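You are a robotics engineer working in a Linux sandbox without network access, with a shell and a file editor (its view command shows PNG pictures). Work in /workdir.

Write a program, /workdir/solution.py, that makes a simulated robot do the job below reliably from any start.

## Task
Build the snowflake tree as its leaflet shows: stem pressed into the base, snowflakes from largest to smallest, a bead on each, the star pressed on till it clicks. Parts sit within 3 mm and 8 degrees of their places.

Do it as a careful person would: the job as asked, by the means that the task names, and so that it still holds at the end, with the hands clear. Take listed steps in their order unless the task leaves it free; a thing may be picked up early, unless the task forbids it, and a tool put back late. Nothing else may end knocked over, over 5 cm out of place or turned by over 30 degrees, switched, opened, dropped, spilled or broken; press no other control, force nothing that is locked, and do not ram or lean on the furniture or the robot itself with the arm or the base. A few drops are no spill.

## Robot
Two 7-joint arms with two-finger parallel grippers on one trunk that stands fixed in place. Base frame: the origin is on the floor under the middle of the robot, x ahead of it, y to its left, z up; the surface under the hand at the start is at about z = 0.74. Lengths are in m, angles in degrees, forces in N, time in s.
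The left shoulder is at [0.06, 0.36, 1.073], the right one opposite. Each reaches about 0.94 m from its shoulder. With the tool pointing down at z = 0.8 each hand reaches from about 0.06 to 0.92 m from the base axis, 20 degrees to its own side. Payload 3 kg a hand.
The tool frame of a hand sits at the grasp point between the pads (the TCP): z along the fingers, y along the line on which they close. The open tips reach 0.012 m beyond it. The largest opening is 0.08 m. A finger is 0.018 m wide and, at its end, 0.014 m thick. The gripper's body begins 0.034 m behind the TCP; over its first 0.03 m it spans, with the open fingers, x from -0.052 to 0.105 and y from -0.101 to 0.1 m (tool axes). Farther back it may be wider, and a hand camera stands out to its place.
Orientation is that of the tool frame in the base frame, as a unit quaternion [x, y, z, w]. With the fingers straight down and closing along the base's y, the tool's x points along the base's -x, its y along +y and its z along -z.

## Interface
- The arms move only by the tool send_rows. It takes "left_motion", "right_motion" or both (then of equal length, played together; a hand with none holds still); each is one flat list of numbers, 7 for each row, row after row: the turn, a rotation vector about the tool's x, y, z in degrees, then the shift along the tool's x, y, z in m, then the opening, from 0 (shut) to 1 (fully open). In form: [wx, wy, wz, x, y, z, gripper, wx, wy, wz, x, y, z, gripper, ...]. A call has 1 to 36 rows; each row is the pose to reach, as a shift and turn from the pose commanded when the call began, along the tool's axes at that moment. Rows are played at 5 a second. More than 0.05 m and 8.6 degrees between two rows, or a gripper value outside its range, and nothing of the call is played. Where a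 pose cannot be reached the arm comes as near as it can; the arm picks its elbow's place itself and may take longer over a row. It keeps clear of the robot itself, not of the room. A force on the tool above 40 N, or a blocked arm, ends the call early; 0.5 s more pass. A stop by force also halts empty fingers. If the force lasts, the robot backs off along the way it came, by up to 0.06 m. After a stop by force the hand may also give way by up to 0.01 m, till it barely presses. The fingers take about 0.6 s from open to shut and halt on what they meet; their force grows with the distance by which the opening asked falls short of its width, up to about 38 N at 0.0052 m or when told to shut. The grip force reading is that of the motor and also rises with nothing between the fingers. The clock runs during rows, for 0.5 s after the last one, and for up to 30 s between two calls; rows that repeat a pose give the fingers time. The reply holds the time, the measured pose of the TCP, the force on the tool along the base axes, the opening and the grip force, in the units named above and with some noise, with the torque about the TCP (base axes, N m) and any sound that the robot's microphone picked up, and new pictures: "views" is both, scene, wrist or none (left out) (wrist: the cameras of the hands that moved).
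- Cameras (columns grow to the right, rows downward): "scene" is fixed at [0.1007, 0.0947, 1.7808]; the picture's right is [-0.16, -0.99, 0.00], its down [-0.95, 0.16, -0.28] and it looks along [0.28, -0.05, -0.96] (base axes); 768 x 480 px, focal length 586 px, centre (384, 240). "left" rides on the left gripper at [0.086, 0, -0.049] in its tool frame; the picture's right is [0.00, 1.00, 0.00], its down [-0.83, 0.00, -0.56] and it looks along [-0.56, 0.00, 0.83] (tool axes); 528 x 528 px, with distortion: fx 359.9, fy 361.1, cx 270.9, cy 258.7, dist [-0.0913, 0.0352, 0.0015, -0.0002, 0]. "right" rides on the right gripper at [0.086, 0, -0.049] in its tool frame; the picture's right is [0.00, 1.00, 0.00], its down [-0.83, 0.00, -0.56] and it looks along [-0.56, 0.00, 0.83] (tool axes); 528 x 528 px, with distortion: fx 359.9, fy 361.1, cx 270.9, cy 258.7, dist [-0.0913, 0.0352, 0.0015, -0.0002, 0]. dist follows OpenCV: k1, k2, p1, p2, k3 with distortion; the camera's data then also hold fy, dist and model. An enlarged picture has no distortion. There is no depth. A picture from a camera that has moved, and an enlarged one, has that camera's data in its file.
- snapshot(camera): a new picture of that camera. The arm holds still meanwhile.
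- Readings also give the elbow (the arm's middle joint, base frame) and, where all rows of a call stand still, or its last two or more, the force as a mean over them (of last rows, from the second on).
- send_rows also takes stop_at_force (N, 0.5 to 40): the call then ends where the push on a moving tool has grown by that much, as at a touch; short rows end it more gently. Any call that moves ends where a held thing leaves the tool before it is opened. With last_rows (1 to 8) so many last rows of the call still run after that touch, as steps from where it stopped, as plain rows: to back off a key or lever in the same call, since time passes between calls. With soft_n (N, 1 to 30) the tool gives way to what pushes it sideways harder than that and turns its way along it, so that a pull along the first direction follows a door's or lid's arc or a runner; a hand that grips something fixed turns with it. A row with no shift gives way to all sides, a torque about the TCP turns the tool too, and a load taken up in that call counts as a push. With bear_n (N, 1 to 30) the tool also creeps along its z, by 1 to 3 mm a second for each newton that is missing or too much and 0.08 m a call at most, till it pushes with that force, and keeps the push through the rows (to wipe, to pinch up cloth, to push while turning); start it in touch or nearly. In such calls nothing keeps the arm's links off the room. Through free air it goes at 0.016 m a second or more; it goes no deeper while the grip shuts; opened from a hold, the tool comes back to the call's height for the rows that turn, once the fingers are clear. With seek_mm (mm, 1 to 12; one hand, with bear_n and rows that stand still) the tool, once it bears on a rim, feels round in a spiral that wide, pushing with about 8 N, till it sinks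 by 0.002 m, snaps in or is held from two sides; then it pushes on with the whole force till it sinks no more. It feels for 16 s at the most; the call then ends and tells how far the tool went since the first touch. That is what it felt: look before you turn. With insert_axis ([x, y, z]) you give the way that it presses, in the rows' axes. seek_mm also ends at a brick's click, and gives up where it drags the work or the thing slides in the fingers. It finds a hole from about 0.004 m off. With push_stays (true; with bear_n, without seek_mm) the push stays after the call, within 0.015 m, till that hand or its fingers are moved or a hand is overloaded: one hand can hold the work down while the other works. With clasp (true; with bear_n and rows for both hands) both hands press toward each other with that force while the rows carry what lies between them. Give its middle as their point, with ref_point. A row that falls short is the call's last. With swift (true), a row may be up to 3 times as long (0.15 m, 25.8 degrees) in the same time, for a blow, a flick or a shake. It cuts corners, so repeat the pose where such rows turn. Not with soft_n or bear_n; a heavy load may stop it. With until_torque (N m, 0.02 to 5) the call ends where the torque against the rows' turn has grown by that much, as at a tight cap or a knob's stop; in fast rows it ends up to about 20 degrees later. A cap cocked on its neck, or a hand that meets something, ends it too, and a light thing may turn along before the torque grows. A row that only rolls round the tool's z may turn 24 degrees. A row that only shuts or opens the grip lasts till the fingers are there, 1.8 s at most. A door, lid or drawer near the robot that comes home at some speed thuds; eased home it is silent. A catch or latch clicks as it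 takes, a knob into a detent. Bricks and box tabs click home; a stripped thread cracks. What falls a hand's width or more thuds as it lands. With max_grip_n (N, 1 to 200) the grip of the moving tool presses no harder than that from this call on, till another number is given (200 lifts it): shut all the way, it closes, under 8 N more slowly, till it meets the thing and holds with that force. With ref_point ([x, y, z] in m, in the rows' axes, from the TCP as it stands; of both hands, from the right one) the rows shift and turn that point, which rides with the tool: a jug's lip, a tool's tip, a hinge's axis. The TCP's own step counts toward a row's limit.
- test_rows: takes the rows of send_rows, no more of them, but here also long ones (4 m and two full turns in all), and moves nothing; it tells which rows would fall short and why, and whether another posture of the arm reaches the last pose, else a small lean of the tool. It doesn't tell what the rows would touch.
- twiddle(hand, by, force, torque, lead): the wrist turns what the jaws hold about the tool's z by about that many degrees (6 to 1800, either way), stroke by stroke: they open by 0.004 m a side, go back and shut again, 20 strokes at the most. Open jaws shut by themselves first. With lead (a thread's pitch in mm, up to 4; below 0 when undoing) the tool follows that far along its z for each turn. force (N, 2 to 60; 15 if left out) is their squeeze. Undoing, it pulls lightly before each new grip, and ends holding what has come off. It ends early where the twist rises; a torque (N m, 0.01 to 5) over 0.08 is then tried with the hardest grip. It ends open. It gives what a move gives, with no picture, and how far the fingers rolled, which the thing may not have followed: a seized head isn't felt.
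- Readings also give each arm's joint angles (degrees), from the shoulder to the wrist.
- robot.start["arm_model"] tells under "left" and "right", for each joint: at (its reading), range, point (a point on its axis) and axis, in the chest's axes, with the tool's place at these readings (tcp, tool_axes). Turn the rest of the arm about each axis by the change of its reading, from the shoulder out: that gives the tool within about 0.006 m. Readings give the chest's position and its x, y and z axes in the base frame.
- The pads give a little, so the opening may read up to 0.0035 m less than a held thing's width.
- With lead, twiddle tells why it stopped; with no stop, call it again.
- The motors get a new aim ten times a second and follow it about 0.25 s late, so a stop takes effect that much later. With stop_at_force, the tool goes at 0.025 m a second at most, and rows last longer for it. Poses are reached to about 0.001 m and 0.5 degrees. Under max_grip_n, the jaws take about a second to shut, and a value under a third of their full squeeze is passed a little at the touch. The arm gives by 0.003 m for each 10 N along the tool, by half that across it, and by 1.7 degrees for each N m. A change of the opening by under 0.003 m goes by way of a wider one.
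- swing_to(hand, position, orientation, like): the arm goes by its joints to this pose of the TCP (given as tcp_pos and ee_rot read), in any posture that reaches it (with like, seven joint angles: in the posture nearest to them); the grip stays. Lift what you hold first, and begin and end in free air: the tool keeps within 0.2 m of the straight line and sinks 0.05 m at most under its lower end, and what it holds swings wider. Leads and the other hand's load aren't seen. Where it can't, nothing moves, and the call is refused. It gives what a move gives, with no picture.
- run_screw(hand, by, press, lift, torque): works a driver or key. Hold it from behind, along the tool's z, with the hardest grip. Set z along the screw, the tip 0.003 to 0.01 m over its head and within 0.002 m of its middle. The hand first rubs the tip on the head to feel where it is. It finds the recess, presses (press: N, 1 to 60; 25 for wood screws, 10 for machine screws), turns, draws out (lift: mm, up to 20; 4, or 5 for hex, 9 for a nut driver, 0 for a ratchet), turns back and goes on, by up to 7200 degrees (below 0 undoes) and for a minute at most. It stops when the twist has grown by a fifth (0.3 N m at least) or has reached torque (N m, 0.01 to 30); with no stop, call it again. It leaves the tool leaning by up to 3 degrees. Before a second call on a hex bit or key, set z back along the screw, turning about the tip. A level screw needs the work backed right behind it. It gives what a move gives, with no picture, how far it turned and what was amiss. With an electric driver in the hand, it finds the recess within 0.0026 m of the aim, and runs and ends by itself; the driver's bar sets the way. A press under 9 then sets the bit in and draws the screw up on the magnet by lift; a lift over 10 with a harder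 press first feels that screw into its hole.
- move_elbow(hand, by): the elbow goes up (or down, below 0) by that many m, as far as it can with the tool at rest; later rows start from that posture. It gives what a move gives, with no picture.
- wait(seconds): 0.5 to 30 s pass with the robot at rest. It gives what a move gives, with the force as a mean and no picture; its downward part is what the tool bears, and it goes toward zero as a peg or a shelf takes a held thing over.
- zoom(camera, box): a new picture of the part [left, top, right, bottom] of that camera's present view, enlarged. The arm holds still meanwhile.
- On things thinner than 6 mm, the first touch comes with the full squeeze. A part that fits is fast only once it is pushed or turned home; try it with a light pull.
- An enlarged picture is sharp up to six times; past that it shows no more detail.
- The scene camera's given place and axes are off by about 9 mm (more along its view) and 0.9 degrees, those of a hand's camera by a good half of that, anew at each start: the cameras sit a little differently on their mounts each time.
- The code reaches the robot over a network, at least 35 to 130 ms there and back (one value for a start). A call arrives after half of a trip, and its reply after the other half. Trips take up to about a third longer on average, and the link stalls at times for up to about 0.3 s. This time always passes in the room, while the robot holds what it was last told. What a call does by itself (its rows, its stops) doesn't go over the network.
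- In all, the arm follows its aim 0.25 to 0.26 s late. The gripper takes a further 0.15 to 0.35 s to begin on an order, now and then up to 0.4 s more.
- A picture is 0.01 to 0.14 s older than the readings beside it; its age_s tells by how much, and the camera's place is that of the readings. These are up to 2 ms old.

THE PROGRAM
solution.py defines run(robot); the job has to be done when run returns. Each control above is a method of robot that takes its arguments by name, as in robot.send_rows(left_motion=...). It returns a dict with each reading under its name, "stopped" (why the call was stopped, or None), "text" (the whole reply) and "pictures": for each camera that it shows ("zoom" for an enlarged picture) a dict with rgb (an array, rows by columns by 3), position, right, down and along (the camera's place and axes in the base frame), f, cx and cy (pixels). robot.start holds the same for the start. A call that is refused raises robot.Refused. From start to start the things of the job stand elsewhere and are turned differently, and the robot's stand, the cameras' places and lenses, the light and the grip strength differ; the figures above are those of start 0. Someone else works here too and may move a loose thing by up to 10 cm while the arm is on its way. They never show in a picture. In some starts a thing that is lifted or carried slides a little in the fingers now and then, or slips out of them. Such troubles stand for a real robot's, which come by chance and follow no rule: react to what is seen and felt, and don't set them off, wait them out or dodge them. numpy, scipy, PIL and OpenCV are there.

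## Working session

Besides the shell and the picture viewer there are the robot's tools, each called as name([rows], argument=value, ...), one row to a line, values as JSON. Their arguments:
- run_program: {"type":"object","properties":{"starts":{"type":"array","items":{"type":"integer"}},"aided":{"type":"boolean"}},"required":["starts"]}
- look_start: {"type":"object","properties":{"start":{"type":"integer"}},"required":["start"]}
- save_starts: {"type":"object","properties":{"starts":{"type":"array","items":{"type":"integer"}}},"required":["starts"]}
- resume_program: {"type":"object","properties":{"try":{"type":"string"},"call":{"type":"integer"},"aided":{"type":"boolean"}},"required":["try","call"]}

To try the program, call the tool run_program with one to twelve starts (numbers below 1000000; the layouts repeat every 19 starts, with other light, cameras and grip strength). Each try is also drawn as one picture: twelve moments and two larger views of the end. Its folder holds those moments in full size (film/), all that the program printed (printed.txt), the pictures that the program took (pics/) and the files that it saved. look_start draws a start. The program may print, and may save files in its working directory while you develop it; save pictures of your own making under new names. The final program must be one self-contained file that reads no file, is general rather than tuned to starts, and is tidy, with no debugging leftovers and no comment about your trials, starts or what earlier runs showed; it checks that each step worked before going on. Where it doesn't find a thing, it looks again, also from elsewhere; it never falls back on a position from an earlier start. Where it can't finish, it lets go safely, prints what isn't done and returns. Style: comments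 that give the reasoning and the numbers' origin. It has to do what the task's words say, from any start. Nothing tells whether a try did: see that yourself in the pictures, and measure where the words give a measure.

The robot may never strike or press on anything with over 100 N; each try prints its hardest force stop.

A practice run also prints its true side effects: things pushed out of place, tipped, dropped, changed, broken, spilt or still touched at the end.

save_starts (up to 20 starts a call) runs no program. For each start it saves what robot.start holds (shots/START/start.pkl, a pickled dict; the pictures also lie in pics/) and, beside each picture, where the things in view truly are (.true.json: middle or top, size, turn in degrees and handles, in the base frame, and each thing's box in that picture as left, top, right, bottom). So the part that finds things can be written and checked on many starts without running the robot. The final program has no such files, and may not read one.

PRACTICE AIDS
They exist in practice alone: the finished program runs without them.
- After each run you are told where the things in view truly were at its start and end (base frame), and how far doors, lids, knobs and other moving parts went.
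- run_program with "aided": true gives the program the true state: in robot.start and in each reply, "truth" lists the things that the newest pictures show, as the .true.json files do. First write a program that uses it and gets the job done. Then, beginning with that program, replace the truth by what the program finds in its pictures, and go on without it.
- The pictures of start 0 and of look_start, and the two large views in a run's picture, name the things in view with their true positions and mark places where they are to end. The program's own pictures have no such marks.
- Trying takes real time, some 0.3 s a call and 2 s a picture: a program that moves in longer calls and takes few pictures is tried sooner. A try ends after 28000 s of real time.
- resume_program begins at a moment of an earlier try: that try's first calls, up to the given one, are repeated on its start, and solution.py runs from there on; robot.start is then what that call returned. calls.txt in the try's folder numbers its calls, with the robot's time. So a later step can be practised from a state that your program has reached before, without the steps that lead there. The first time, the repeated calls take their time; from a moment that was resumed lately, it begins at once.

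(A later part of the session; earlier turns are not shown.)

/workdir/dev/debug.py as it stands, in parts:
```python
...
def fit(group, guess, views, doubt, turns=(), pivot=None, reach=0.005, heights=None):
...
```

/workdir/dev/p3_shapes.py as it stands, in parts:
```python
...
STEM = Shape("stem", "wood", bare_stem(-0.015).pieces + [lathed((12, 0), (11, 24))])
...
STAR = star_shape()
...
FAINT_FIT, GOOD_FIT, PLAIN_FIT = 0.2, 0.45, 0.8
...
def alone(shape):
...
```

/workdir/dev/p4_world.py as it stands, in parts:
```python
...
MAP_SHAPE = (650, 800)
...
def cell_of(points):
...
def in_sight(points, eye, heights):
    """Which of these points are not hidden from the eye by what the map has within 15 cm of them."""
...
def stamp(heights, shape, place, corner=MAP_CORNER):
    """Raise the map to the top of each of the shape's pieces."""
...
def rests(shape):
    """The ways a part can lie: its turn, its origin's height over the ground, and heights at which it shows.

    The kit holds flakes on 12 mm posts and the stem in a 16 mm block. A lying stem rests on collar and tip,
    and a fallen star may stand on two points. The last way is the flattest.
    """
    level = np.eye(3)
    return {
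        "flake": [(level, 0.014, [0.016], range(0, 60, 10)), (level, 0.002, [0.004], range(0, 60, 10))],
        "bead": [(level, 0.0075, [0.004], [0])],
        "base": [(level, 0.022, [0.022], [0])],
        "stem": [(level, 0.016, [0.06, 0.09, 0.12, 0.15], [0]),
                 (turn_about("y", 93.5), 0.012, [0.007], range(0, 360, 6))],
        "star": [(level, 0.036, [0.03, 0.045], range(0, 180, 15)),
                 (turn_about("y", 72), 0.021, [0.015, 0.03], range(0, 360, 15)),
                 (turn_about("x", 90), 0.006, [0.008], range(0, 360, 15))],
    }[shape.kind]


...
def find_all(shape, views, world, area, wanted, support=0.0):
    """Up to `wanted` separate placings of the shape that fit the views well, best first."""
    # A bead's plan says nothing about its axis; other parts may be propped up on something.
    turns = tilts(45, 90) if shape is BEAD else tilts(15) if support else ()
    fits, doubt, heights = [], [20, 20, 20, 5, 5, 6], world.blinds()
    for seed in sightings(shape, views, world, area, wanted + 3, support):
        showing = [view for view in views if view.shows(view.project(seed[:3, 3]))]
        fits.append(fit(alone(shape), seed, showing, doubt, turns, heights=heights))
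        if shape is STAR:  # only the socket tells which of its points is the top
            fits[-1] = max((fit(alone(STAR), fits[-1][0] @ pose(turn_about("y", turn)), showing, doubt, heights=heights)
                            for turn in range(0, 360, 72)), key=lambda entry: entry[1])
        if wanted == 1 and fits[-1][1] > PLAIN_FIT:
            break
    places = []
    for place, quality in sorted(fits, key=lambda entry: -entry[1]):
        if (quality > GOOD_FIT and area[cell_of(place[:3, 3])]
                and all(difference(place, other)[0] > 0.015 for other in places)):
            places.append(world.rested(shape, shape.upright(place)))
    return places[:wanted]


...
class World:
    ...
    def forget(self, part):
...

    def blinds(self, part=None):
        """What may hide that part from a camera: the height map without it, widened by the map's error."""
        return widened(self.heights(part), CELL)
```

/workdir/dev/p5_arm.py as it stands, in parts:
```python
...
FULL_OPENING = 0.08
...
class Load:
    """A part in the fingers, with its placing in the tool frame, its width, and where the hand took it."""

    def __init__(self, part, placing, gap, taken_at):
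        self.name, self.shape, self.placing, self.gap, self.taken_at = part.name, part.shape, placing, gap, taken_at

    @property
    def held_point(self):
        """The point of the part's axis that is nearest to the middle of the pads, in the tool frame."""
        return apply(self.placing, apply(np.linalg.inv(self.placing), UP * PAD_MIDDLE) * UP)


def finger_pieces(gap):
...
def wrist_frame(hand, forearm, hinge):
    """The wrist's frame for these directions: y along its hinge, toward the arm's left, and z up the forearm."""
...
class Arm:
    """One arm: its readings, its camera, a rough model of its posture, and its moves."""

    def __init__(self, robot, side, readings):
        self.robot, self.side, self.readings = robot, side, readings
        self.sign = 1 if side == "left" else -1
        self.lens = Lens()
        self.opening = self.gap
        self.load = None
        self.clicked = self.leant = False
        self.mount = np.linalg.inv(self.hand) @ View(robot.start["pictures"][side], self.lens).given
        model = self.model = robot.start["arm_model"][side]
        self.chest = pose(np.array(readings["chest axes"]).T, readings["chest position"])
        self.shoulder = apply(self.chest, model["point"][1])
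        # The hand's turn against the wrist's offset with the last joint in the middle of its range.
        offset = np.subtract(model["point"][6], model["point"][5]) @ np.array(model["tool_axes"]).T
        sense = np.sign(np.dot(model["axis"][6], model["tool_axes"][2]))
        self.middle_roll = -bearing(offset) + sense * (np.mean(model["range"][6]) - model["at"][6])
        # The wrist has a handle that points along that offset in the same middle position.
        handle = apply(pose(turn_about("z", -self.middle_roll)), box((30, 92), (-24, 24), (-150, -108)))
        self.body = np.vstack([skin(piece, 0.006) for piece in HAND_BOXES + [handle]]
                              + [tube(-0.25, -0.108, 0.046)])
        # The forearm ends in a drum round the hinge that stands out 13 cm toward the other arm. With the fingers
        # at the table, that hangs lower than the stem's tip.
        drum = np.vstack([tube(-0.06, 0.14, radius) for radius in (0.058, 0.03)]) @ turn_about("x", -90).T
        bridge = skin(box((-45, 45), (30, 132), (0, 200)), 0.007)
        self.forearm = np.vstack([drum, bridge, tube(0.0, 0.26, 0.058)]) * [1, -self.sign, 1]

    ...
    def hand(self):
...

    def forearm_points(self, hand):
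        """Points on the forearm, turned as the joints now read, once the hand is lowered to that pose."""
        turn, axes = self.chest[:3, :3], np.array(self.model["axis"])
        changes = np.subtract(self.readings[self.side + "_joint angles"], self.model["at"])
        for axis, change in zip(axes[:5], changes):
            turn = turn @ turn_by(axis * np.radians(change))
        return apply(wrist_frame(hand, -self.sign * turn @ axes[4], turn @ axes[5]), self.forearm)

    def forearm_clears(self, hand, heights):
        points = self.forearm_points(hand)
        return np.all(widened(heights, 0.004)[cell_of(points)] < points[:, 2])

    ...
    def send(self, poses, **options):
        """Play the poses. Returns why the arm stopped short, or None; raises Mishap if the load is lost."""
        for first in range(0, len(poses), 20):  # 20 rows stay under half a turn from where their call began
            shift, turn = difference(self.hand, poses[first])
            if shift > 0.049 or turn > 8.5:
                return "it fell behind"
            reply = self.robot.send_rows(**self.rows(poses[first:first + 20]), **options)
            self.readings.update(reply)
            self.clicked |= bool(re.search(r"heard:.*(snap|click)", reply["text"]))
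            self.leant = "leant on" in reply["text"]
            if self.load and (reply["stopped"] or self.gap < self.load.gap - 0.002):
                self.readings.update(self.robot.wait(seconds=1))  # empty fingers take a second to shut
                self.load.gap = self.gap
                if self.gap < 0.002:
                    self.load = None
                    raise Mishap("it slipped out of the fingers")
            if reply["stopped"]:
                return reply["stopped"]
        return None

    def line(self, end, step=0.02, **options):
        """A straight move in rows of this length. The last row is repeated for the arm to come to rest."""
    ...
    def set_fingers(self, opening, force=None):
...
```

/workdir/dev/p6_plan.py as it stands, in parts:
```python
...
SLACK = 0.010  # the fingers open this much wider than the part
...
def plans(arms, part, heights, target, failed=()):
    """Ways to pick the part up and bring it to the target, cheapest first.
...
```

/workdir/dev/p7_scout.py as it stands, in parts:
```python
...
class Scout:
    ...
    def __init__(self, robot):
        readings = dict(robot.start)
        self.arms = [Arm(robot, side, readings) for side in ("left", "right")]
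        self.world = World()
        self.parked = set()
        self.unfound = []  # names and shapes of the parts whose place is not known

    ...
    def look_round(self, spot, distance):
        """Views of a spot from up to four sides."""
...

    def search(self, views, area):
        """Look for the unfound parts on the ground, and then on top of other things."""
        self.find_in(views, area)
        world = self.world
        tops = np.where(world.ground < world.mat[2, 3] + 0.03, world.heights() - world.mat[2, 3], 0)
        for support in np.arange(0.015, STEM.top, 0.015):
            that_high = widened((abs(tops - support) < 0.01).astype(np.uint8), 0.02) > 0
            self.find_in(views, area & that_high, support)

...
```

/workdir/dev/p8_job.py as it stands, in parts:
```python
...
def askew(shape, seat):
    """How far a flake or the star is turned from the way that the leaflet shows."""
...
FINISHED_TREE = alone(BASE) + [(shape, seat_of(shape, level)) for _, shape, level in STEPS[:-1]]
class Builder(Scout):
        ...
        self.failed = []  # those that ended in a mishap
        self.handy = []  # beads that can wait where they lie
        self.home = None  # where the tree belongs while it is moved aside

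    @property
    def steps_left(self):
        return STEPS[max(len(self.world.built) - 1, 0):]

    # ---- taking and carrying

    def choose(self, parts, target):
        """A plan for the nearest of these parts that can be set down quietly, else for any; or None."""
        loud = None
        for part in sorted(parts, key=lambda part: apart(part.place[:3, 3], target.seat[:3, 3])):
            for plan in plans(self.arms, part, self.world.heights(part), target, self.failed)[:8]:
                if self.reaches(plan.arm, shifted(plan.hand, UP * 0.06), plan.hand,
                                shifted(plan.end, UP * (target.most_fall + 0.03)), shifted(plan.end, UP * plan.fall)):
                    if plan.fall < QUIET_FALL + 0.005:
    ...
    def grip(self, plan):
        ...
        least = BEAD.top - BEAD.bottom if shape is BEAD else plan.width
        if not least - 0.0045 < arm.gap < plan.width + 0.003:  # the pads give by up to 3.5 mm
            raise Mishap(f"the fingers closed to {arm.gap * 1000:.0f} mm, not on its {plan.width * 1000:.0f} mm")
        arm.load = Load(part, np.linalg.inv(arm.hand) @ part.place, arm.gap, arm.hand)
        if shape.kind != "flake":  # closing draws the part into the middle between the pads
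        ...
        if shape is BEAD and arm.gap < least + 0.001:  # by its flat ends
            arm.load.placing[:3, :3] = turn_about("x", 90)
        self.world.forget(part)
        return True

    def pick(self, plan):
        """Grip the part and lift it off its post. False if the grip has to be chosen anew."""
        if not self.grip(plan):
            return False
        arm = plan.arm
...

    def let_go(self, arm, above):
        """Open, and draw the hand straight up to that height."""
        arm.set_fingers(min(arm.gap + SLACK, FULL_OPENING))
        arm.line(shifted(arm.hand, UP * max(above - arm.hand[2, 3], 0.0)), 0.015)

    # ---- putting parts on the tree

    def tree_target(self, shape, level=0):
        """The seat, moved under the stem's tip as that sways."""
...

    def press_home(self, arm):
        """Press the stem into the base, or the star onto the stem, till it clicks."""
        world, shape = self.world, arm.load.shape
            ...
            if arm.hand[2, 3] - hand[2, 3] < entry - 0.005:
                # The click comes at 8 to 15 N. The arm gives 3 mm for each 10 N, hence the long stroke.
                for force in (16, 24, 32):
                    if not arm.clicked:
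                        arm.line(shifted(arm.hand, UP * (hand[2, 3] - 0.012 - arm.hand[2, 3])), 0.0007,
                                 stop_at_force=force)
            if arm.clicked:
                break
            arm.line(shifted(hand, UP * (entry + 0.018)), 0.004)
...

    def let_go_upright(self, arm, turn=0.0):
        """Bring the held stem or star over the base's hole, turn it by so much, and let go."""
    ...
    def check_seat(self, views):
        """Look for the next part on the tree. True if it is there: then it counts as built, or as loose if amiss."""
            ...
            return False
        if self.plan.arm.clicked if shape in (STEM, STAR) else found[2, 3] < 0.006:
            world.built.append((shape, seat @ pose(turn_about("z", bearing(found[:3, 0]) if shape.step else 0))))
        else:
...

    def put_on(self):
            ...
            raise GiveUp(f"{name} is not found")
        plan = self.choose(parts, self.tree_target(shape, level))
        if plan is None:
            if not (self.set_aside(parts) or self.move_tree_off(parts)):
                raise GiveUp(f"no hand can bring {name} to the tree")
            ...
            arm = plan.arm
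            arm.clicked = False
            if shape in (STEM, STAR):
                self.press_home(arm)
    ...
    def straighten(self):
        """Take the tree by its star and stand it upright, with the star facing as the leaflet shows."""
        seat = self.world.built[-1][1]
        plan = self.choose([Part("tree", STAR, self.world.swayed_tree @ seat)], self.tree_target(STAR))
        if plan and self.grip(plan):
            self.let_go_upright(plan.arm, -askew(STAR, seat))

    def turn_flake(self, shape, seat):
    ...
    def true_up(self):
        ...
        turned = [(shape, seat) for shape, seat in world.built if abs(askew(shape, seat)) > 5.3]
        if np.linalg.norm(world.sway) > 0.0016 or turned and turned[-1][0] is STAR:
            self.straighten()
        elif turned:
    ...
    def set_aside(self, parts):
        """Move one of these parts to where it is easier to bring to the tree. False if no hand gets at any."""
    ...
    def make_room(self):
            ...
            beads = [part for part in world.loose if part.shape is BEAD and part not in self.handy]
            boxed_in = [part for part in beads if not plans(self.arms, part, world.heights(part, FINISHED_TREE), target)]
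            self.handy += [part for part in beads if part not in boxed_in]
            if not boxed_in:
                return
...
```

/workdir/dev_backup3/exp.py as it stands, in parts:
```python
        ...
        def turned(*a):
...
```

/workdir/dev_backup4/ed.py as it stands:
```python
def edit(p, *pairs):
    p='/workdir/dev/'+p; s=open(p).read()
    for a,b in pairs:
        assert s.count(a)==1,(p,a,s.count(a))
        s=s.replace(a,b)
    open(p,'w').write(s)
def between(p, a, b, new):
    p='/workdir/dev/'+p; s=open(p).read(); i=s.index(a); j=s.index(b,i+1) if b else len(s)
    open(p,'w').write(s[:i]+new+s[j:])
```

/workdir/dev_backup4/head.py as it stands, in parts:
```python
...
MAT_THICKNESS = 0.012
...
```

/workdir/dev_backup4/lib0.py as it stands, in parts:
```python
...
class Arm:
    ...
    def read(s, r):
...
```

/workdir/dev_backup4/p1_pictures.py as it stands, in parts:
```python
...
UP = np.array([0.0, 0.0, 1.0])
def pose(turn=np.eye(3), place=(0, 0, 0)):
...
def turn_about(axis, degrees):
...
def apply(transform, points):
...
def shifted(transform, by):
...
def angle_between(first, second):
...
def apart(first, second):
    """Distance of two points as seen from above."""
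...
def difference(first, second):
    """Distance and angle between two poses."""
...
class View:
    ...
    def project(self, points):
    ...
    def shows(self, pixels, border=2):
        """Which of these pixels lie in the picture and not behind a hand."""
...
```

```bash
cd /workdir; grep -v "stops so far\|hardest press" runs/022_start13/log.txt | grep -A40 "check_seat star" | grep -v "move_elbow" | cut -c1-190 | head -20; grep "FINISHED\|FAULT\|turn_flake\|straighten\|MISHAP" runs/022_start13/log.txt | cut -c1-170; cat runs/022_start13/printed.txt | tail -12 | cut -c1-200
```

```text
[1445 2409s]   fit165 check_seat star q 0.00 d [0. 0. 0.] 0.0 deg tilt 0.3 ERR [ 86.2 107.9 203. ] yaw -48.0 truetilt 92
[1445 2409s]   check_seat False cpu 0.8
[1445 2409s]   found star [ 0.5004 -0.2396  0.757 ] tilt 90 ERR [-0.2  0.1 -1. ] yaw -0.1 truetilt 92
[1445 2409s] sweep ['star']
[1446 2409s]   choose star right [ 0.501 -0.233  0.769] head -96 tilt 30 cost 35.1 fall 0.001 cpu 1.9
[1446 2409s] pick ['star']
[1449 2421s]   travel right [ 0.501 -0.233  0.809] head -96 tilt 30 J [  -6   18   19  142   66   25 -135] model roll -88 bend 29
[1451 2423s]   fit166 inspect star q 0.81 d [ 0.7  0.4 -0.3] 1.8 deg tilt 91.8 ERR [ 0.5  0.5 -1.1] yaw -0.2 truetilt 92
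[1456 2430s]   fit167 is_still_there star q 0.72 d [-0.1  0.9 -0.5] 1.4 deg tilt 91.4 ERR [ 0.4  1.4 -1.4] yaw -0.3 truetilt 92
[1457 2432s]     send_rows right {'stop_at_force': 3} [0.5014, -0.2321, 0.767] [-0.1, 1.3, -0.6] 0.0594 stopped in row 5 (right hand): the force on the tool changed by as much as was asked; 
[1458 2433s]     send_rows right {'stop_at_force': 3} [0.5015, -0.232, 0.767] [0.4, 0.4, -1.9] 0.0594 stopped in row 3 (right hand): the force on the tool changed by as much as was asked; th
[1461 2438s] press_home ['star']
[1464 2445s]   travel right [ 0.601 -0.127  0.99 ] head -159 tilt 66 J [  9  53   4  58  32 126  -3] model roll 39 bend 127
[1466 2445s]   fit168 inspect_load star q 0.75 d [ 2.2 -0.7 -2.1] 4.9 deg tilt 3.9 ERR [-1.3  3.1 -0.7] yaw 2.0 truetilt 1
[1466 2445s]   fit169 inspect_tree stem q 0.78 d [ 0.1  0.  -0.9] 0.2 deg tilt 0.5 ERR [ 0.1  0.7 -2.4] yaw -0.0 truetilt 0
[1466 2445s]   tree True [ 0.5897 -0.1288] sway [0.8 1.2]
[1470 2448s]   fit170 inspect_load star q 0.65 d [-0.3 -1.1 -0.2] 0.8 deg tilt 0.8 ERR [-1.1  1.5 -1.2] yaw 1.7 truetilt 3
[1470 2448s]   bring [ 0.6   -0.125  0.962] head -157 tilt 62 fall 0.000 cpu 1.6
[1472 2456s]     send_rows right {'stop_at_force': 16} [0.6003, -0.1241, 0.9628] [-0.4, 1.4, -0.5] 0.0487 stopped in row 13 (right hand): the force on the tool changed by as much as was aske
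[1476 2462s]     send_rows right {} [0.599, -0.1259, 1.0362] [-0.5, 0.7, 0.4] 0.0586 None heard: pop
[137 237s] MISHAP in pick the left hand did not get to where it was sent (its forearm has no room)
[157 264s] MISHAP in pick the left hand did not get to where it was sent (its forearm has no room)
[177 296s] MISHAP in pick the left hand did not get to where it was sent (its forearm has no room)
[211 348s] FAULT drop at [0.5892 0.1023 0.8341]
[214 353s] MISHAP in bring it slipped out of the fingers
[214 353s] MISHAP in thread it slipped out of the fingers
[245 417s] MISHAP in pick the left hand did not get to where it was sent (its forearm has no room)
[264 440s] MISHAP in pick the left hand did not get to where it was sent (its forearm has no room)
[285 471s] MISHAP in pick the left hand did not get to where it was sent (its forearm has no room)
[304 496s] MISHAP in pick the left hand did not get to where it was sent (its forearm has no room)
[461 802s] MISHAP in bring the tree cannot be made out under it
[461 802s] MISHAP in thread the tree cannot be made out under it
[494 875s] MISHAP in pick it is not where it was seen
[589 1036s] MISHAP in pick the left hand did not get to where it was sent (its forearm has no room)
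[608 1062s] MISHAP in pick the left hand did not get to where it was sent (its forearm has no room)
[628 1089s] MISHAP in pick the left hand did not get to where it was sent (its forearm has no room)
[648 1122s] MISHAP in pick the left hand did not get to where it was sent (its forearm has no room)
[667 1146s] MISHAP in pick the left hand did not get to where it was sent (its forearm has no room)
[716 1231s] MISHAP in pick the left hand did not get to where it was sent (its forearm has no room)
[736 1264s] MISHAP in pick the left hand did not get to where it was sent (its forearm has no room)
[754 1289s] MISHAP in pick the left hand did not get to where it was sent (its forearm has no room)
[773 1319s] MISHAP in pick the left hand did not get to where it was sent (its forearm has no room)
[794 1353s] MISHAP in pick the left hand did not get to where it was sent (its forearm has no room)
[854 1446s] MISHAP in bring it slipped out of the fingers
[854 1446s] MISHAP in thread it slipped out of the fingers
[903 1522s] MISHAP in pick the left hand did not get to where it was sent (its forearm has no room)
[933 1575s] MISHAP in pick the left hand did not get to where it was sent (its forearm has no room)
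[987 1667s] MISHAP in pick the left hand did not get to where it was sent (its forearm has no room)
[1081 1818s] MISHAP in pick the left hand did not get to where it was sent (its forearm has no room)
[1101 1850s] MISHAP in pick the left hand did not get to where it was sent (its forearm has no room)
[1121 1885s] MISHAP in pick the left hand did not get to where it was sent (its forearm has no room)
[1139 1910s] MISHAP in pick the left hand did not get to where it was sent (its forearm has no room)
[1158 1941s] MISHAP in pick the left hand did not get to where it was sent (its forearm has no room)
[1179 1973s] MISHAP in pick the left hand did not get to where it was sent (its forearm has no room)
[1259 2105s] MISHAP in pick the left hand did not get to where it was sent (its forearm has no room)
[1285 2152s] MISHAP in pick the left hand did not get to where it was sent (its forearm has no room)
[1305 2184s] MISHAP in pick the left hand did not get to where it was sent (its forearm has no room)
[1324 2214s] MISHAP in pick the left hand did not get to where it was sent (its forearm has no room)
[1344 2245s] MISHAP in pick the left hand did not get to where it was sent (its forearm has no room)
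[1364 2277s] MISHAP in pick the left hand did not get to where it was sent (its forearm has no room)
[1425 2381s] FAULT drop at [ 0.591  -0.1272  1.0075]
[1428 2386s] MISHAP in bring it slipped out of the fingers
[1428 2386s] MISHAP in press_home it slipped out of the fingers
[1486 2470s]   FINISHED turns [-8.3  0.3  0.4 -0.   1.4 -0.   0.4 -2. ] sway [0.9 2.6]
[1486 2470s] FAULT turn flake 4 15.961631689085289
[1486 2470s] turn_flake []
[1512 2523s]   FINISHED turns [-8.3  0.3  0.4 13.7 14.5 13.5 14.3 -2.3] sway [0.7 2.4]
[1512 2523s] FAULT turn flake 7 10.04471123618562
[1512 2523s] turn_flake []
[1518 2541s] MISHAP in turn_flake the left hand did not get to where it was sent (its forearm has no room)
[1529 2556s]   FINISHED turns [-8.3  0.2  0.2 13.6 15.1 14.4 14.8 -2.4] sway [0.8 2.5]
[1529 2556s] straighten []
[1549 2592s]   FINISHED turns [-5.6  2.9  2.6 16.4 17.7 17.3 17.1  0.2] sway [ 0.4 -0.3]
[1549 2592s] turn_flake []
[1574 2642s]   FINISHED turns [ 0.3  8.9  8.8 22.5 23.7 23.5 22.7  0.5] sway [ 0.5 -0.3]
[1574 2642s] turn_flake []
[1598 2692s]   FINISHED turns [ 0.3  2.9  2.5 16.2 17.7 17.  16.7 -0. ] sway [ 0.5 -0.4]
[1598 2692s] turn_flake []
[1622 2741s]   FINISHED turns [0.4 2.9 2.2 3.2 5.2 3.6 4.3 0.4] sway [ 0.5 -0.4]
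bead: the left hand did not get to where it was sent (its forearm has no room)
bead: the left hand did not get to where it was sent (its forearm has no room)
bead: the left hand did not get to where it was sent (its forearm has no room)
bead: the left hand did not get to where it was sent (its forearm has no room)
bead: the left hand did not get to where it was sent (its forearm has no room)
bead: the left hand did not get to where it was sent (its forearm has no room)
bead: the left hand did not get to where it was sent (its forearm has no room)
bead: the left hand did not get to where it was sent (its forearm has no room)
bead: the left hand did not get to where it was sent (its forearm has no room)
star: it slipped out of the fingers
between grips: the left hand did not get to where it was sent (its forearm has no room)
The tree is built.
```

```bash
cd /workdir; grep -v "stops so far\|hardest press" runs/022_start13/log.txt | awk -F'[][ ]' '$2>=1470 && $2<=1550' | grep -v "move_elbow" | cut -c1-330 | head -60; grep -c "pop" runs/0*/log.txt | grep -v ":0"
```

```text
[1470 2448s]   fit170 inspect_load star q 0.65 d [-0.3 -1.1 -0.2] 0.8 deg tilt 0.8 ERR [-1.1  1.5 -1.2] yaw 1.7 truetilt 3
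[1470 2448s]   bring [ 0.6   -0.125  0.962] head -157 tilt 62 fall 0.000 cpu 1.6
[1472 2456s]     send_rows right {'stop_at_force': 16} [0.6003, -0.1241, 0.9628] [-0.4, 1.4, -0.5] 0.0487 stopped in row 13 (right hand): the force on the tool changed by as much as was asked; the commanded pose now lies on the row's line, as far along as the tool got heard: snap | stopped in row 13 (right hand): the force on th
[1476 2462s]     send_rows right {} [0.599, -0.1259, 1.0362] [-0.5, 0.7, 0.4] 0.0586 None heard: pop
[1478 2462s]   fit171 check_seat star q 0.79 d [ 0.5  3.7 -0.6] 2.0 deg tilt 1.3 ERR [ 0.3  0.7 -1.6] yaw 1.4 truetilt 2
[1478 2462s]   check_seat True cpu 0.4
[1480 2466s]   travel right [ 0.588 -0.129  1.102] head -180 tilt 15 J [23 13 -2 95  6 86 20] model roll 66 bend 86
[1484 2470s]   travel right [ 0.494 -0.085  1.03 ] head 155 tilt 11 J [ 30  -6   5 133 -13  47  68] model roll 113 bend 47
[1486 2470s]   fit172 inspect_finished star q 0.77 d [ 1.   2.9 -1. ] 1.3 deg tilt 1.2 ERR [ 0.7 -0.  -2. ] yaw 1.0 truetilt 2
[1486 2470s]   fit173 inspect_finished flake q 0.62 d [ 0.3  0.4 -0.9] 0.7 deg tilt 1.0 ERR [-0.3  0.6 -0.9] yaw 0.4 truetilt 1
[1486 2470s]   fit174 inspect_finished flake q 0.73 d [ 0.5  0.1 -0.7] 0.3 deg tilt 1.1 ERR [-0.2  0.1 -0.8] yaw -0.0 truetilt 1
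[1486 2470s]   fit175 inspect_finished flake q 0.58 d [ 0.3  0.3 -0.7] 0.8 deg tilt 1.2 ERR [-0.5  1.  -0.8] yaw 0.4 truetilt 1
[1486 2470s]   fit176 inspect_finished flake q 0.70 d [ 0.5  0.2 -0.6] 0.6 deg tilt 1.5 ERR [-0.4  0.6 -1.6] yaw -0.0 truetilt 1
[1486 2470s]   fit177 inspect_finished flake q 0.60 d [ 0.4  0.1 -0.4] 0.7 deg tilt 1.3 ERR [-0.6  0.2 -1.4] yaw 0.4 truetilt 1
[1486 2470s]   fit178 inspect_finished flake q 0.68 d [ 0.8 -0.7 -0. ] 0.6 deg tilt 1.4 ERR [-0.3  0.2 -1. ] yaw 0.3 truetilt 1
[1486 2470s]   fit179 inspect_finished flake q 0.86 d [-0.  -0.6 -0. ] 8.2 deg tilt 1.3 ERR [-0.2 -0.1 -1.1] yaw -0.3 truetilt 1
[1486 2470s]   FINISHED turns [-8.3  0.3  0.4 -0.   1.4 -0.   0.4 -2. ] sway [0.9 2.6]
[1486 2470s] FAULT turn flake 4 15.961631689085289
[1486 2470s] turn_flake []
[1487 2481s]   travel right [ 0.436 -0.424  1.101] head -118 tilt 34 J [ 39 -60 -56 152 -18  57 -58] model roll -57 bend 66
[1492 2489s]   travel left [ 0.631 -0.057  0.892] head 60 tilt 46 J [  19   44    9   86   46   63 -120] model roll 76 bend 66
[1502 2511s]   travel left [0.418 0.418 1.112] head 107 tilt 42 J [ -12  -33  -15  148   35   73 -110] model roll 70 bend 78
[1505 2518s]   travel right [ 0.588 -0.129  1.102] head -180 tilt 15 J [-25  19  54  96  -8  86  30] model roll 65 bend 86
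[1510 2523s]   travel right [ 0.494 -0.085  1.03 ] head 155 tilt 11 J [-12  -8  46 133  -6  47  62] model roll 112 bend 48
[1512 2523s]   fit180 inspect_finished star q 0.75 d [-0.2 -0.1 -0.8] 0.6 deg tilt 1.3 ERR [ 0.5 -0.2 -1.8] yaw 0.7 truetilt 2
[1512 2523s]   fit181 inspect_finished flake q 0.62 d [ 0.1  0.1 -0.7] 13.9 deg tilt 1.0 ERR [-0.6  0.2 -0.7] yaw -0.7 truetilt 1
[1512 2523s]   fit182 inspect_finished flake q 0.70 d [ 0.2  0.1 -0.5] 13.6 deg tilt 1.4 ERR [-0.6  0.  -0.6] yaw -0.5 truetilt 1
[1512 2523s]   fit183 inspect_finished flake q 0.56 d [ 0.1  0.2 -0.5] 13.2 deg tilt 1.1 ERR [-0.8  0.8 -0.5] yaw -0.5 truetilt 1
[1512 2523s]   fit184 inspect_finished flake q 0.69 d [ 0.1  0.  -0.3] 13.8 deg tilt 1.4 ERR [ 0.2  0.4 -1.3] yaw -0.3 truetilt 1
[1512 2523s]   fit185 inspect_finished flake q 0.62 d [ 0.2 -0.  -0.1] 0.7 deg tilt 1.4 ERR [-0.9  1.1 -1.1] yaw 0.4 truetilt 1
[1512 2523s]   fit186 inspect_finished flake q 0.67 d [ 0.6 -0.5  0.2] 0.6 deg tilt 1.5 ERR [-0.6  0.3 -0.8] yaw 0.3 truetilt 1
[1512 2523s]   fit187 inspect_finished flake q 0.85 d [-0.2 -0.6  0.2] 0.5 deg tilt 1.3 ERR [-0.4 -0.1 -0.9] yaw -0.3 truetilt 1
[1512 2523s]   FINISHED turns [-8.3  0.3  0.4 13.7 14.5 13.5 14.3 -2.3] sway [0.7 2.4]
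[1512 2523s] FAULT turn flake 7 10.04471123618562
[1512 2523s] turn_flake []
[1513 2534s]   travel right [ 0.436 -0.424  1.101] head -118 tilt 34 J [ 18 -42 -38 152  11  55 -82] model roll -58 bend 66
[1518 2541s]   travel left [ 0.573 -0.057  0.95 ] head 104 tilt 46 J [  22   21   18  117   75   22 -106] model roll 58 bend 26
[1518 2541s] MISHAP in turn_flake the left hand did not get to where it was sent (its forearm has no room)
[1520 2546s]   travel left [0.418 0.418 1.112] head 107 tilt 42 J [ -13  -33  -14  148   36   73 -111] model roll 71 bend 78
[1523 2552s]   travel right [ 0.588 -0.129  1.102] head -180 tilt 15 J [-6 14 31 95 -1 86 25] model roll 66 bend 86
[1527 2556s]   travel right [ 0.494 -0.085  1.03 ] head 155 tilt 11 J [ -3  -7  37 133  -7  47  64] model roll 112 bend 48
[1529 2556s]   fit188 inspect_finished star q 0.72 d [ 0.2  0.  -0.9] 0.5 deg tilt 1.3 ERR [ 0.6 -0.2 -2. ] yaw 0.6 truetilt 2
[1529 2556s]   fit189 inspect_finished flake q 0.58 d [ 0.1  0.1 -0.4] 0.6 deg tilt 0.8 ERR [-0.5  0.3 -0.4] yaw -0.2 truetilt 1
[1529 2556s]   fit190 inspect_finished flake q 0.65 d [ 0.3  0.1 -0.2] 0.9 deg tilt 1.2 ERR [-0.4 -0.  -0.2] yaw 0.4 truetilt 1
[1529 2556s]   fit191 inspect_finished flake q 0.53 d [ 0.5 -0.3 -0.3] 0.6 deg tilt 0.9 ERR [-0.3  0.3 -0.4] yaw 0.1 truetilt 1
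[1529 2556s]   fit192 inspect_finished flake q 0.64 d [0.1 0.1 0.1] 0.5 deg tilt 1.3 ERR [ 0.2  0.4 -0.9] yaw -0.4 truetilt 1
[1529 2556s]   fit193 inspect_finished flake q 0.60 d [ 0.4 -0.1  0.2] 0.7 deg tilt 1.4 ERR [-0.5  0.9 -0.8] yaw 0.2 truetilt 1
[1529 2556s]   fit194 inspect_finished flake q 0.65 d [ 0.8 -0.5  0.5] 0.6 deg tilt 1.4 ERR [-0.3  0.3 -0.5] yaw 0.2 truetilt 1
[1529 2556s]   fit195 inspect_finished flake q 0.83 d [-0.  -0.5  0.5] 0.4 deg tilt 1.3 ERR [-0.2  0.  -0.5] yaw -0.3 truetilt 1
[1529 2556s]   FINISHED turns [-8.3  0.2  0.2 13.6 15.1 14.4 14.8 -2.4] sway [0.8 2.5]
[1529 2556s] straighten []
[1530 2556s]   choose tree right [ 0.591 -0.126  0.969] head -92 tilt 1 cost 10.1 fall 0.000 cpu 1.1
[1533 2570s]   travel right [ 0.591 -0.126  1.019] head -92 tilt 1 J [ -3  10  28 115  -6  57 -59] model roll -18 bend 57
[1537 2578s]   fit196 is_still_there star q 0.00 d [0. 0. 0.] 0.0 deg tilt 0.9 ERR [ 0.6 -0.1 -1. ] yaw 0.7 truetilt 2
[1538 2579s]     send_rows right {'max_grip_n': 200} [0.5909, -0.1272, 0.97] [0.0, 0.6, 1.7] 0.0097 None heard: snap
[1543 2588s]   travel right [ 0.588 -0.129  1.102] head -180 tilt 15 J [ 1 14 24 95  0 86 24] model roll 66 bend 86
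[1547 2592s]   travel right [ 0.494 -0.085  1.03 ] head 155 tilt 11 J [  5  -6  30 133  -9  47  65] model roll 112 bend 48
[1549 2592s]   fit197 inspect_finished star q 0.75 d [ 0.4 -0.3  0.7] 2.5 deg tilt 0.1 ERR [ 0.1 -0.2 -1.3] yaw 0.2 truetilt 0
[1549 2592s]   fit198 inspect_finished flake q 0.60 d [-0.1  0.2 -0.5] 2.3 deg tilt 0.1 ERR [-0.1  0.1 -0.5] yaw 0.1 truetilt 0
[1549 2592s]   fit199 inspect_finished flake q 0.68 d [ 0.1  0.3 -0.3] 2.9 deg tilt 0.4 ERR [ 0.   0.2 -0.3] yaw 0.3 truetilt 0
runs/022_start13/log.txt:1
```

```bash
cd /workdir; grep -v "stops so far\|hardest press" runs/022_start47/log.txt | awk -F'[][ ]' '$2>=60' | grep -v "move_elbow" | cut -c1-200 | head -50; grep "fit049\|fit067\|fit051" runs/022_start8/log.txt | cut -c1-160; ls runs/022_start47/film | tail -3
```

```text
[62 88s]   travel left [0.625 0.008 1.034] head 20 tilt 34 J [ 19  16  19 110 -49  46 -91] model roll 52 bend 42
[63 88s] calib 6 [0.7518 0.024  0.9729] [-1.345   3.9564 -2.7568] [0.0575 0.0675]
[63 88s]   fit001 survey mat q 0.89 d [ 5.3 -2.6  0. ] 0.0 deg tilt 0.0 
[63 88s]   fit002 survey mat q 0.89 d [-0. -0.  0.] 0.0 deg tilt 0.0 
[63 88s]   found base [ 0.6902 -0.0798  0.7735] tilt 0 
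[63 88s]   found stem [ 0.6502 -0.2298  0.7675] tilt 0 ERR [0.2 0.2 0. ] yaw -0.0 truetilt 0
[63 88s]   found star [ 0.5353 -0.2747  0.7875] tilt 0 ERR [ 0.3  0.3 -0.5] yaw 0.5 truetilt 0
[63 88s]   found bead [ 0.8096 -0.0007  0.759 ] tilt 0 ERR [-0.4  0.3  0. ] yaw 0.0 truetilt 0
[63 88s]   found bead [ 0.5882 -0.0328  0.759 ] tilt 0 ERR [0.2 0.2 0. ] yaw 0.0 truetilt 0
[63 88s]   found bead [ 0.451  -0.3051  0.747 ] tilt 0 ERR [ 0.  -0.1  0. ] yaw 0.0 truetilt 180
[63 88s]   found bead [ 0.7622 -0.1567  0.759 ] tilt 0 ERR [0.2 0.3 0. ] yaw 0.0 truetilt 0
[63 88s]   found bead [ 0.4683 -0.2536  0.747 ] tilt 0 ERR [0.3 0.4 0. ] yaw -0.0 truetilt 0
[63 88s]   found bead [ 0.6272 -0.2686  0.759 ] tilt 0 ERR [0.2 0.4 0. ] yaw 0.0 truetilt 0
[63 88s]   found bead [ 0.8256 -0.1392  0.7504] tilt 53 ERR [-0.4 -0.2 -0.6] yaw -0.0 truetilt 55
[63 88s]   found flake [0.7354 0.2003 0.7655] tilt 0 ERR [ 0.4  0.3 -0.5] yaw 0.0 truetilt 0
[63 88s]   found flake [ 0.7404 -0.3547  0.7655] tilt 0 ERR [ 0.4  0.3 -0.5] yaw 0.0 truetilt 0
[63 88s]   found flake [0.5903 0.1902 0.7655] tilt 0 ERR [ 0.3  0.2 -0.5] yaw -0.0 truetilt 0
[63 88s]   found flake [ 0.6003 -0.3497  0.7655] tilt 0 ERR [ 0.3  0.3 -0.5] yaw 0.0 truetilt 0
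[63 88s]   found flake [0.7505 0.0652 0.7655] tilt 0 ERR [ 0.5  0.2 -0.5] yaw 0.0 truetilt 0
[63 88s]   found flake [ 0.7554 -0.2247  0.7655] tilt 0 ERR [ 0.4  0.3 -0.5] yaw -0.0 truetilt 0
[63 88s]   found flake [0.6403 0.0701 0.7655] tilt 0 ERR [ 0.3  0.1 -0.5] yaw 0.1 truetilt 0
[63 88s] sweep ['stem']
[63 88s] set_aside ['stem']
[65 126s]   travel left [0.433 0.425 1.111] head 117 tilt 42 J [ -10  -34  -15  150   37   65 -103] model roll 64 bend 71
[66 126s]   choose bead right [ 0.828 -0.139  0.756] head 180 tilt 8 cost 34.1 fall 0.006 cpu 2.4
[66 126s] pick ['stem']
[70 134s]   travel right [ 0.828 -0.139  0.796] head 180 tilt 8 J [19 64 -5 60  3 48 16] model roll 63 bend 48
[72 136s]   fit003 inspect bead q 0.73 d [ 1.8 -0.1 -1.6] 5.3 deg tilt 56.3 ERR [ 1.4 -0.2 -2.2] yaw 0.0 truetilt 55
[72 136s]   fit004 inspect bead q 0.71 d [ 0.1 -0.  -0.2] 0.7 deg tilt 56.2 ERR [ 0.2 -0.2 -1.2] yaw 0.0 truetilt 55
[76 144s]   fit005 is_still_there bead q 0.72 d [ 0.1  0.3 -0.3] 1.8 deg tilt 56.4 ERR [ 0.3  0.  -1.5] yaw 0.0 truetilt 55
[80 155s]   travel right [ 0.58  -0.177  0.79 ] head -99 tilt 0 J [  9  30   9 125 -10  26 -55] model roll -17 bend 25
[81 155s]   fit006 inspect_load bead q 0.95 d [-0.1 -0.3  0.4] 11.6 deg tilt 57.1 ERR [-0.5  0.1 -0.5] yaw -0.0 truetilt 58
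[84 157s]   fit007 inspect_load bead q 0.86 d [ 0.4  0.  -0.3] 2.3 deg tilt 57.4 ERR [ 0.6 -0.2 -0.9] yaw 0.0 truetilt 58
[84 157s]   bring [ 0.58  -0.177  0.764] head -94 tilt 0 fall 0.006 cpu 0.8
[87 163s] look_round ['stem']
[90 170s]   travel right [ 0.55  -0.143  0.963] head 130 tilt 10 J [ 16   8   5 126  12  50  64] model roll 109 bend 50
[93 174s]   travel right [ 0.536 -0.195  0.963] head -160 tilt 10 J [ 12   6   7 126  -1  58   0] model roll 44 bend 58
[96 178s]   travel right [ 0.58  -0.207  0.966] head -90 tilt 15 J [ 11  10  10 122 -19  56 -58] model roll -15 bend 55
[100 183s]   travel right [ 0.543 -0.157  0.964] head -30 tilt 34 J [ 14   1  12 139 -57  34 -76] model roll -35 bend 33
[101 183s]   found bead [ 0.5815 -0.1829  0.7617] tilt 51 ERR [ 0.5  0.1 -1.3] yaw -0.0 truetilt 54
[101 183s] sweep ['stem']
[102 183s]   choose stem right [ 0.65 -0.23  0.92] head -86 tilt 0 cost 1.4 fall 0.000 cpu 1.3
[102 183s] pick ['stem']
[104 195s]   travel right [ 0.65  -0.23   0.965] head -86 tilt 0 J [  4  16   9 114  -3  50 -80] model roll -37 bend 50
[106 197s]   fit008 inspect stem q 0.79 d [-0.1  1.  -0. ] 0.6 deg tilt 0.3 ERR [ 0.1  0.8 -0. ] yaw -0.0 truetilt 0
[112 206s]   fit009 is_still_there stem q 0.85 d [ 0.2 -0.8 -0.1] 0.4 deg tilt 0.4 ERR [ 0.3 -0.1 -0.1] yaw 0.0 truetilt 0
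[114 209s] press_home ['stem']
[116 212s] FAULT drop at [ 0.6901 -0.0801  0.9668]
[119 218s]   travel right [ 0.69 -0.08  0.96] head -82 tilt 0 J [ 15  31  10  91  -6  59 -70] model roll -29 bend 58
[119 218s] MISHAP in bring it slipped out of the fingers
[496 845s]   fit049 check_seat flake q 0.52 d [-0.1  0.5  1.3] 7.9 deg tilt 7.9 ERR [ 0.  -0.9 -0.3] yaw -0.3 truetilt 11
[502 861s]   fit051 inspect bead q 0.95 d [-1.7  0.3  0.7] 1.4 deg tilt 0.6 ERR [-1.6  0.1  0.6] yaw 0.0 truetilt 0
[655 1090s]   fit067 check_seat flake q 0.71 d [0.1 1.3 4. ] 4.9 deg tilt 4.6 ERR [-0.2  0.1 -0.7] yaw -0.5 truetilt 5
09_225s.png
10_255s.png
11_295s.png
```

```bash
cd /workdir; grep -v "stops so far\|hardest press" runs/022_start47/log.txt | awk -F'[][ ]' '$2>=119' | grep -v "move_elbow\|travel" | cut -c1-200 | head -30; python - <<'E'
import cv2
im=cv2.imread('runs/022_start47/film/11_295s.png'); print(im.shape)
E
```

```text
[119 218s] MISHAP in bring it slipped out of the fingers
[119 218s] MISHAP in press_home it slipped out of the fingers
[121 220s] look_round ['stem']
[136 241s]   fit010 check_seat stem q 0.00 d [0. 0. 0.] 0.0 deg tilt 0.0 ERR [ 7.2 12.2 60. ] yaw 0.0 truetilt 69
[136 241s]   check_seat False cpu 0.2
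[136 241s]   MISSING stem 1 0.0
[136 241s]   MISSING stem 1 0.015
[136 241s]   MISSING stem 1 0.03
[136 241s] sweep ['stem']
[136 241s] look_round ['stem']
[155 281s]   MISSING stem 1 0.0
[155 281s]   found stem [ 0.6708 -0.1416  0.7728] tilt 114 ERR [ -21.2 -119.8  -49.8] yaw -0.0 truetilt 69
[155 281s]   choose NONE cpu 1.0
[155 281s] set_aside ['stem']
[157 295s] end cpu 83
(400, 640, 3)
```

View /workdir/runs/022_start47/film/11_295s.png

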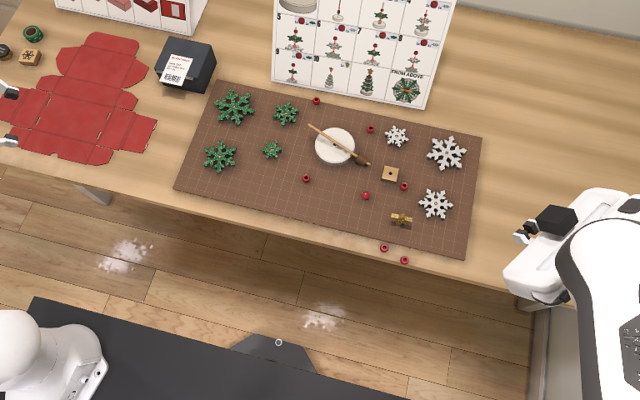

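```bash
cd /workdir; cat > /tmp/st.py <<'E'
import re,glob,numpy as np,collections
D=collections.defaultdict(list)
for f in sorted(glob.glob('runs/01[7-9]*/log.txt')+glob.glob('runs/02[01]*/log.txt')):
    for l in open(f):
        m=re.search(r'check_seat (\w+) q ([\d.]+) d \[(.*?)\] ([\d.]+) deg tilt ([\d.]+)',l)
        if m and float(m[2])>.45: D[m[1]].append([float(m[2]),*map(float,m[3].split()),float(m[5])])
for k,v in D.items():
    v=np.array(v); print(k,len(v),'q',np.percentile(v[:,0],[0,2,50]),'z',np.percentile(v[:,3],[0,2,50,98,100]).round(1),'tilt',np.percentile(v[:,4],[50,98,100]).round(1), 'xy',np.percentile(np.hypot(v[:,1],v[:,2]),[50,98,100]).round(1))
E
python /tmp/st.py; grep -h "heard" runs/0*/log.txt | grep -o "heard: [a-z, ]*" | sort | uniq -c | sort -rn | head -20
```

```text
stem 23 q [0.9    0.9044 0.95  ] z [-3.3 -3.1 -0.8  1.5  2.2] tilt [0.5 2.  2. ] xy [0.5 1.9 1.9]
flake 159 q [0.58 0.62 0.73] z [-0.8 -0.5  0.5  1.7  2. ] tilt [0.6 1.6 1.9] xy [0.8 2.2 2.7]
bead 146 q [0.68  0.708 0.8  ] z [-2.3 -1.2  0.5  1.9  2.4] tilt [0.8 2.1 2.6] xy [0.9 2.6 3.8]
star 13 q [0.71   0.7244 0.84  ] z [0.3 0.3 0.9 1.7 1.7] tilt [0.5 1.  1. ] xy [0.8 1.5 1.5]
     27 heard: snap 
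     22 heard: snap
     13 heard: thud
      3 heard: thud 
      1 heard: thud, thud
      1 heard: pop
```

```bash
cd /workdir; rm -rf dev_backup5; cp -r dev dev_backup5; cat > /tmp/e.py <<'E'
exec(open('dev/ed.py').read())
edit('p5_arm.py',
('''    def __init__(self, robot, side, readings):
        self.robot, self.side, self.readings = robot, side, readings
''','''    def __init__(self, robot, side, readings, sounds):
        self.robot, self.side, self.readings, self.sounds = robot, side, readings, sounds
'''),
('''        self.clicked = self.leant = False
''','''        self.leant = False
'''),
('''            self.clicked |= bool(re.search(r"heard:.*(snap|click)", reply["text"]))
''','''            self.sounds += re.findall("snap|click|pop", " ".join(re.findall("heard:.*", reply["text"])))
'''),
('''    def forearm_points(self, hand):
        """Points on the forearm, turned as the joints now read, once the hand is lowered to that pose."""
''','''    def forearm_clears(self, hand, heights):
        """Whether the forearm, turned as the joints now read, clears the map once the hand is lowered to that pose."""
'''),
('''        return apply(wrist_frame(hand, -self.sign * turn @ axes[4], turn @ axes[5]), self.forearm)

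    def forearm_clears(self, hand, heights):
        points = self.forearm_points(hand)
''','''        points = apply(wrist_frame(hand, -self.sign * turn @ axes[4], turn @ axes[5]), self.forearm)
'''))
edit('p7_scout.py',
('''        self.arms = [Arm(robot, side, readings) for side in ("left", "right")]
''','''        self.sounds = []  # of catches that took or came loose since the last part was picked up
        self.arms = [Arm(robot, side, readings, self.sounds) for side in ("left", "right")]
'''),
('''    def search(self, views, area):
''','''    def miss_knocked(self, views, spot):
        """A part that falls may knock others away: those near the spot that are not in their places are unfound."""
        world = self.world
        for part in world.loose:
            if apart(part.place[:3, 3], spot) < 0.12:
                heights = world.blinds(part)
                clear = [view for view in views if view.shows(view.project(part.place[:3, 3]))
                         and in_sight(apply(part.place, part.shape.corners), view.eye, heights).mean() > 0.7]
                place, quality = fit(alone(part.shape), part.place, clear, [3, 3, 5, 2, 2, 1], heights=heights)
                if clear and (quality < GOOD_FIT or difference(place, part.place)[0] > 0.004):
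                    self.lose(part)

    def lose(self, part):
        self.world.forget(part)
        self.unfound.append((part.name, part.shape))

    def search(self, views, area):
'''))
edit('p4_world.py',
('''    The kit holds flakes on 12 mm posts and the stem in a 16 mm block. A lying stem rests on collar and tip,
    and a fallen star may stand on two points. The last way is the flattest.
''','''    The kit holds flakes on 12 mm posts and the stem in a 16 mm block. A fallen stem rests on its collar and on
    its tip or the base's rim, and a fallen star may stand on two points. The last way is the flattest.
'''),
('''        "stem": [(level, 0.016, [0.06, 0.09, 0.12, 0.15], [0]),
''','''        "stem": [(level, 0.016, [0.06, 0.09, 0.12, 0.15], [0]),
                 (turn_about("y", 75), 0.012, [0.025, 0.04], range(0, 360, 6)),
'''),
('''        if (quality > GOOD_FIT and area[cell_of(place[:3, 3])]
''','''        sunk = apply(place, shape.corners)[:, 2].min() < world.mat[2, 3] - MAT_THICKNESS - 0.005
        if (quality > GOOD_FIT and area[cell_of(place[:3, 3])] and not sunk
'''),
('''    def blinds(self, part=None):
''','''    def lying_on(self, part):
        """The other loose parts that lie over some of this one."""
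        corners, covers = apply(part.place, part.shape.corners), []
        for other in self.loose:
            if other.place[2, 3] > part.place[2, 3] + 0.001 and apart(other.place[:3, 3], part.place[:3, 3]) < 0.12:
                tops = np.zeros(MAP_SHAPE, np.float32)
                stamp(tops, other.shape, other.place)
                if np.any(tops[cell_of(corners)] > corners[:, 2]):
                    covers.append(other)
        return covers

    def blinds(self, part=None):
'''))
edit('p8_job.py',
('''    # ---- taking and carrying
''','''    @property
    def clicked(self):
        return bool(self.sounds) and self.sounds[-1] != "pop"

    # ---- taking and carrying
'''),
('''                # The click comes at 8 to 15 N. The arm gives 3 mm for each 10 N, hence the long stroke.
                for force in (16, 24, 32):
                    if not arm.clicked:
                        arm.line(shifted(arm.hand, UP * (hand[2, 3] - 0.012 - arm.hand[2, 3])), 0.0007,
                                 stop_at_force=force)
            if arm.clicked:
''','''                self.press(arm, hand[2, 3])
            if self.clicked:
'''),
('''    def press_home(self, arm):
''','''    def press(self, arm, height):
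        """The click comes at 8 to 15 N. The arm gives 3 mm for each 10 N, so it aims well under the seat's height."""
        for force in (16, 24, 32):
            if not self.clicked:
                arm.line(shifted(arm.hand, UP * (height - 0.012 - arm.hand[2, 3])), 0.0007, stop_at_force=force)

    def press_home(self, arm):
'''),
('''    def let_go(self, arm, above):
        """Open, and draw the hand straight up to that height."""
        arm.set_fingers(min(arm.gap + SLACK, FULL_OPENING))
''','''    def let_go(self, arm, above):
        """Open, and draw the hand straight up to that height."""
        hooks = arm.load and arm.load.shape is STAR and arm.hand[2, 2] > -0.98
        arm.set_fingers(min(arm.gap + SLACK, FULL_OPENING))
        if hooks:  # a leaning finger may lie under one of the star's points, so it goes back the way it points
            arm.line(arm.hand @ pose(place=-UP * 0.04), 0.008)
'''),
('''        if self.plan.arm.clicked if shape in (STEM, STAR) else found[2, 3] < 0.006:
''','''        # A part in its seat measures up to 2.5 mm and 3 degrees off.
        if self.clicked if shape in (STEM, STAR) else found[2, 3] < 0.005 and angle_between(found[:3, 2], UP) < 6:
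'''),
('''        plan = self.choose(parts, self.tree_target(shape, level))
        if plan is None:
''','''        if shape.kind == "flake" and any(self.set_aside([cover]) for cover in world.lying_on(parts[0])):
            return
        plan = self.choose(parts, self.tree_target(shape, level))
        if plan is None:
'''),
('''            arm.clicked = False
''','''            self.sounds.clear()
'''),
('''        """Take the tree by its star and stand it upright, with the star facing as the leaflet shows."""
''','''        """Take the tree by its star and stand it upright, with the star fast and facing as the leaflet shows."""
'''),
('''            self.let_go_upright(plan.arm, -askew(STAR, seat))
''','''            self.press(plan.arm, plan.arm.hand[2, 3])
            self.let_go_upright(plan.arm, -askew(STAR, seat))
'''),
('''        if np.linalg.norm(world.sway) > 0.0016 or turned and turned[-1][0] is STAR:
''','''        if np.linalg.norm(world.sway) > 0.0016 or not self.clicked or turned and turned[-1][0] is STAR:
'''),
('''            boxed_in = [part for part in beads if not plans(self.arms, part, world.heights(part, FINISHED_TREE), target)]
''','''            boxed_in = [part for part in beads
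                        if not plans(self.arms, part, world.heights(part, FINISHED_TREE), target)]
'''),
('''        world.forget(part)
        self.unfound.append((part.name, part.shape))
        views = self.look_round(spot, 0.30)
        if part.shape is self.steps_left[0][1] and apart(spot, world.tree[:3, 3]) < 0.1 and self.check_seat(views):
            self.unfound.pop()
        else:
''','''        world.forget(part)
        views = self.look_round(spot, 0.30)
        if not (part.shape is self.steps_left[0][1] and apart(spot, world.tree[:3, 3]) < 0.1 and self.check_seat(views)):
            self.lose(part)
            self.miss_knocked(views, spot)
'''))
E
python /tmp/e.py; awk 'length>120 {print FILENAME": "FNR}' dev/p*.py; grep -n "clicked" dev/*.py | grep -v "^dev/[et][0-9]" | cut -c1-140; grep -n "Arm(" dev/*.py | cut -c1-150
```

```text
dev/p8_job.py: 474
dev/p8_job.py:48:    def clicked(self):
dev/p8_job.py:216:            if not self.clicked:
dev/p8_job.py:230:            if self.clicked:
dev/p8_job.py:256:        if self.clicked if shape in (STEM, STAR) else found[2, 3] < 0.005 and angle_between(found[:3, 2], UP) < 6:
dev/p8_job.py:340:        if np.linalg.norm(world.sway) > 0.0016 or not self.clicked or turned and turned[-1][0] is STAR:
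dev/e1.py:2:    L, Rr = Arm(robot,'left'), Arm(robot,'right')
dev/e2.py:2:    L, Rr = Arm(robot,'left'), Arm(robot,'right')
dev/e3.py:2:    L, Rr = Arm(robot,'left'), Arm(robot,'right')
dev/e4.py:2:    L, Rr = Arm(robot,'left'), Arm(robot,'right')
dev/e5.py:2:    L, Rr = Arm(robot,'left'), Arm(robot,'right')
dev/e6.py:31:    L, Rr = Arm(robot,'left'), Arm(robot,'right')
dev/e7.py:2:    L, Rr = Arm(robot,'left'), Arm(robot,'right')
dev/e8.py:2:    L, Rr = Arm(robot,'left'), Arm(robot,'right')
dev/p7_scout.py:21:        self.arms = [Arm(robot, side, readings, self.sounds) for side in ("left", "right")]
```

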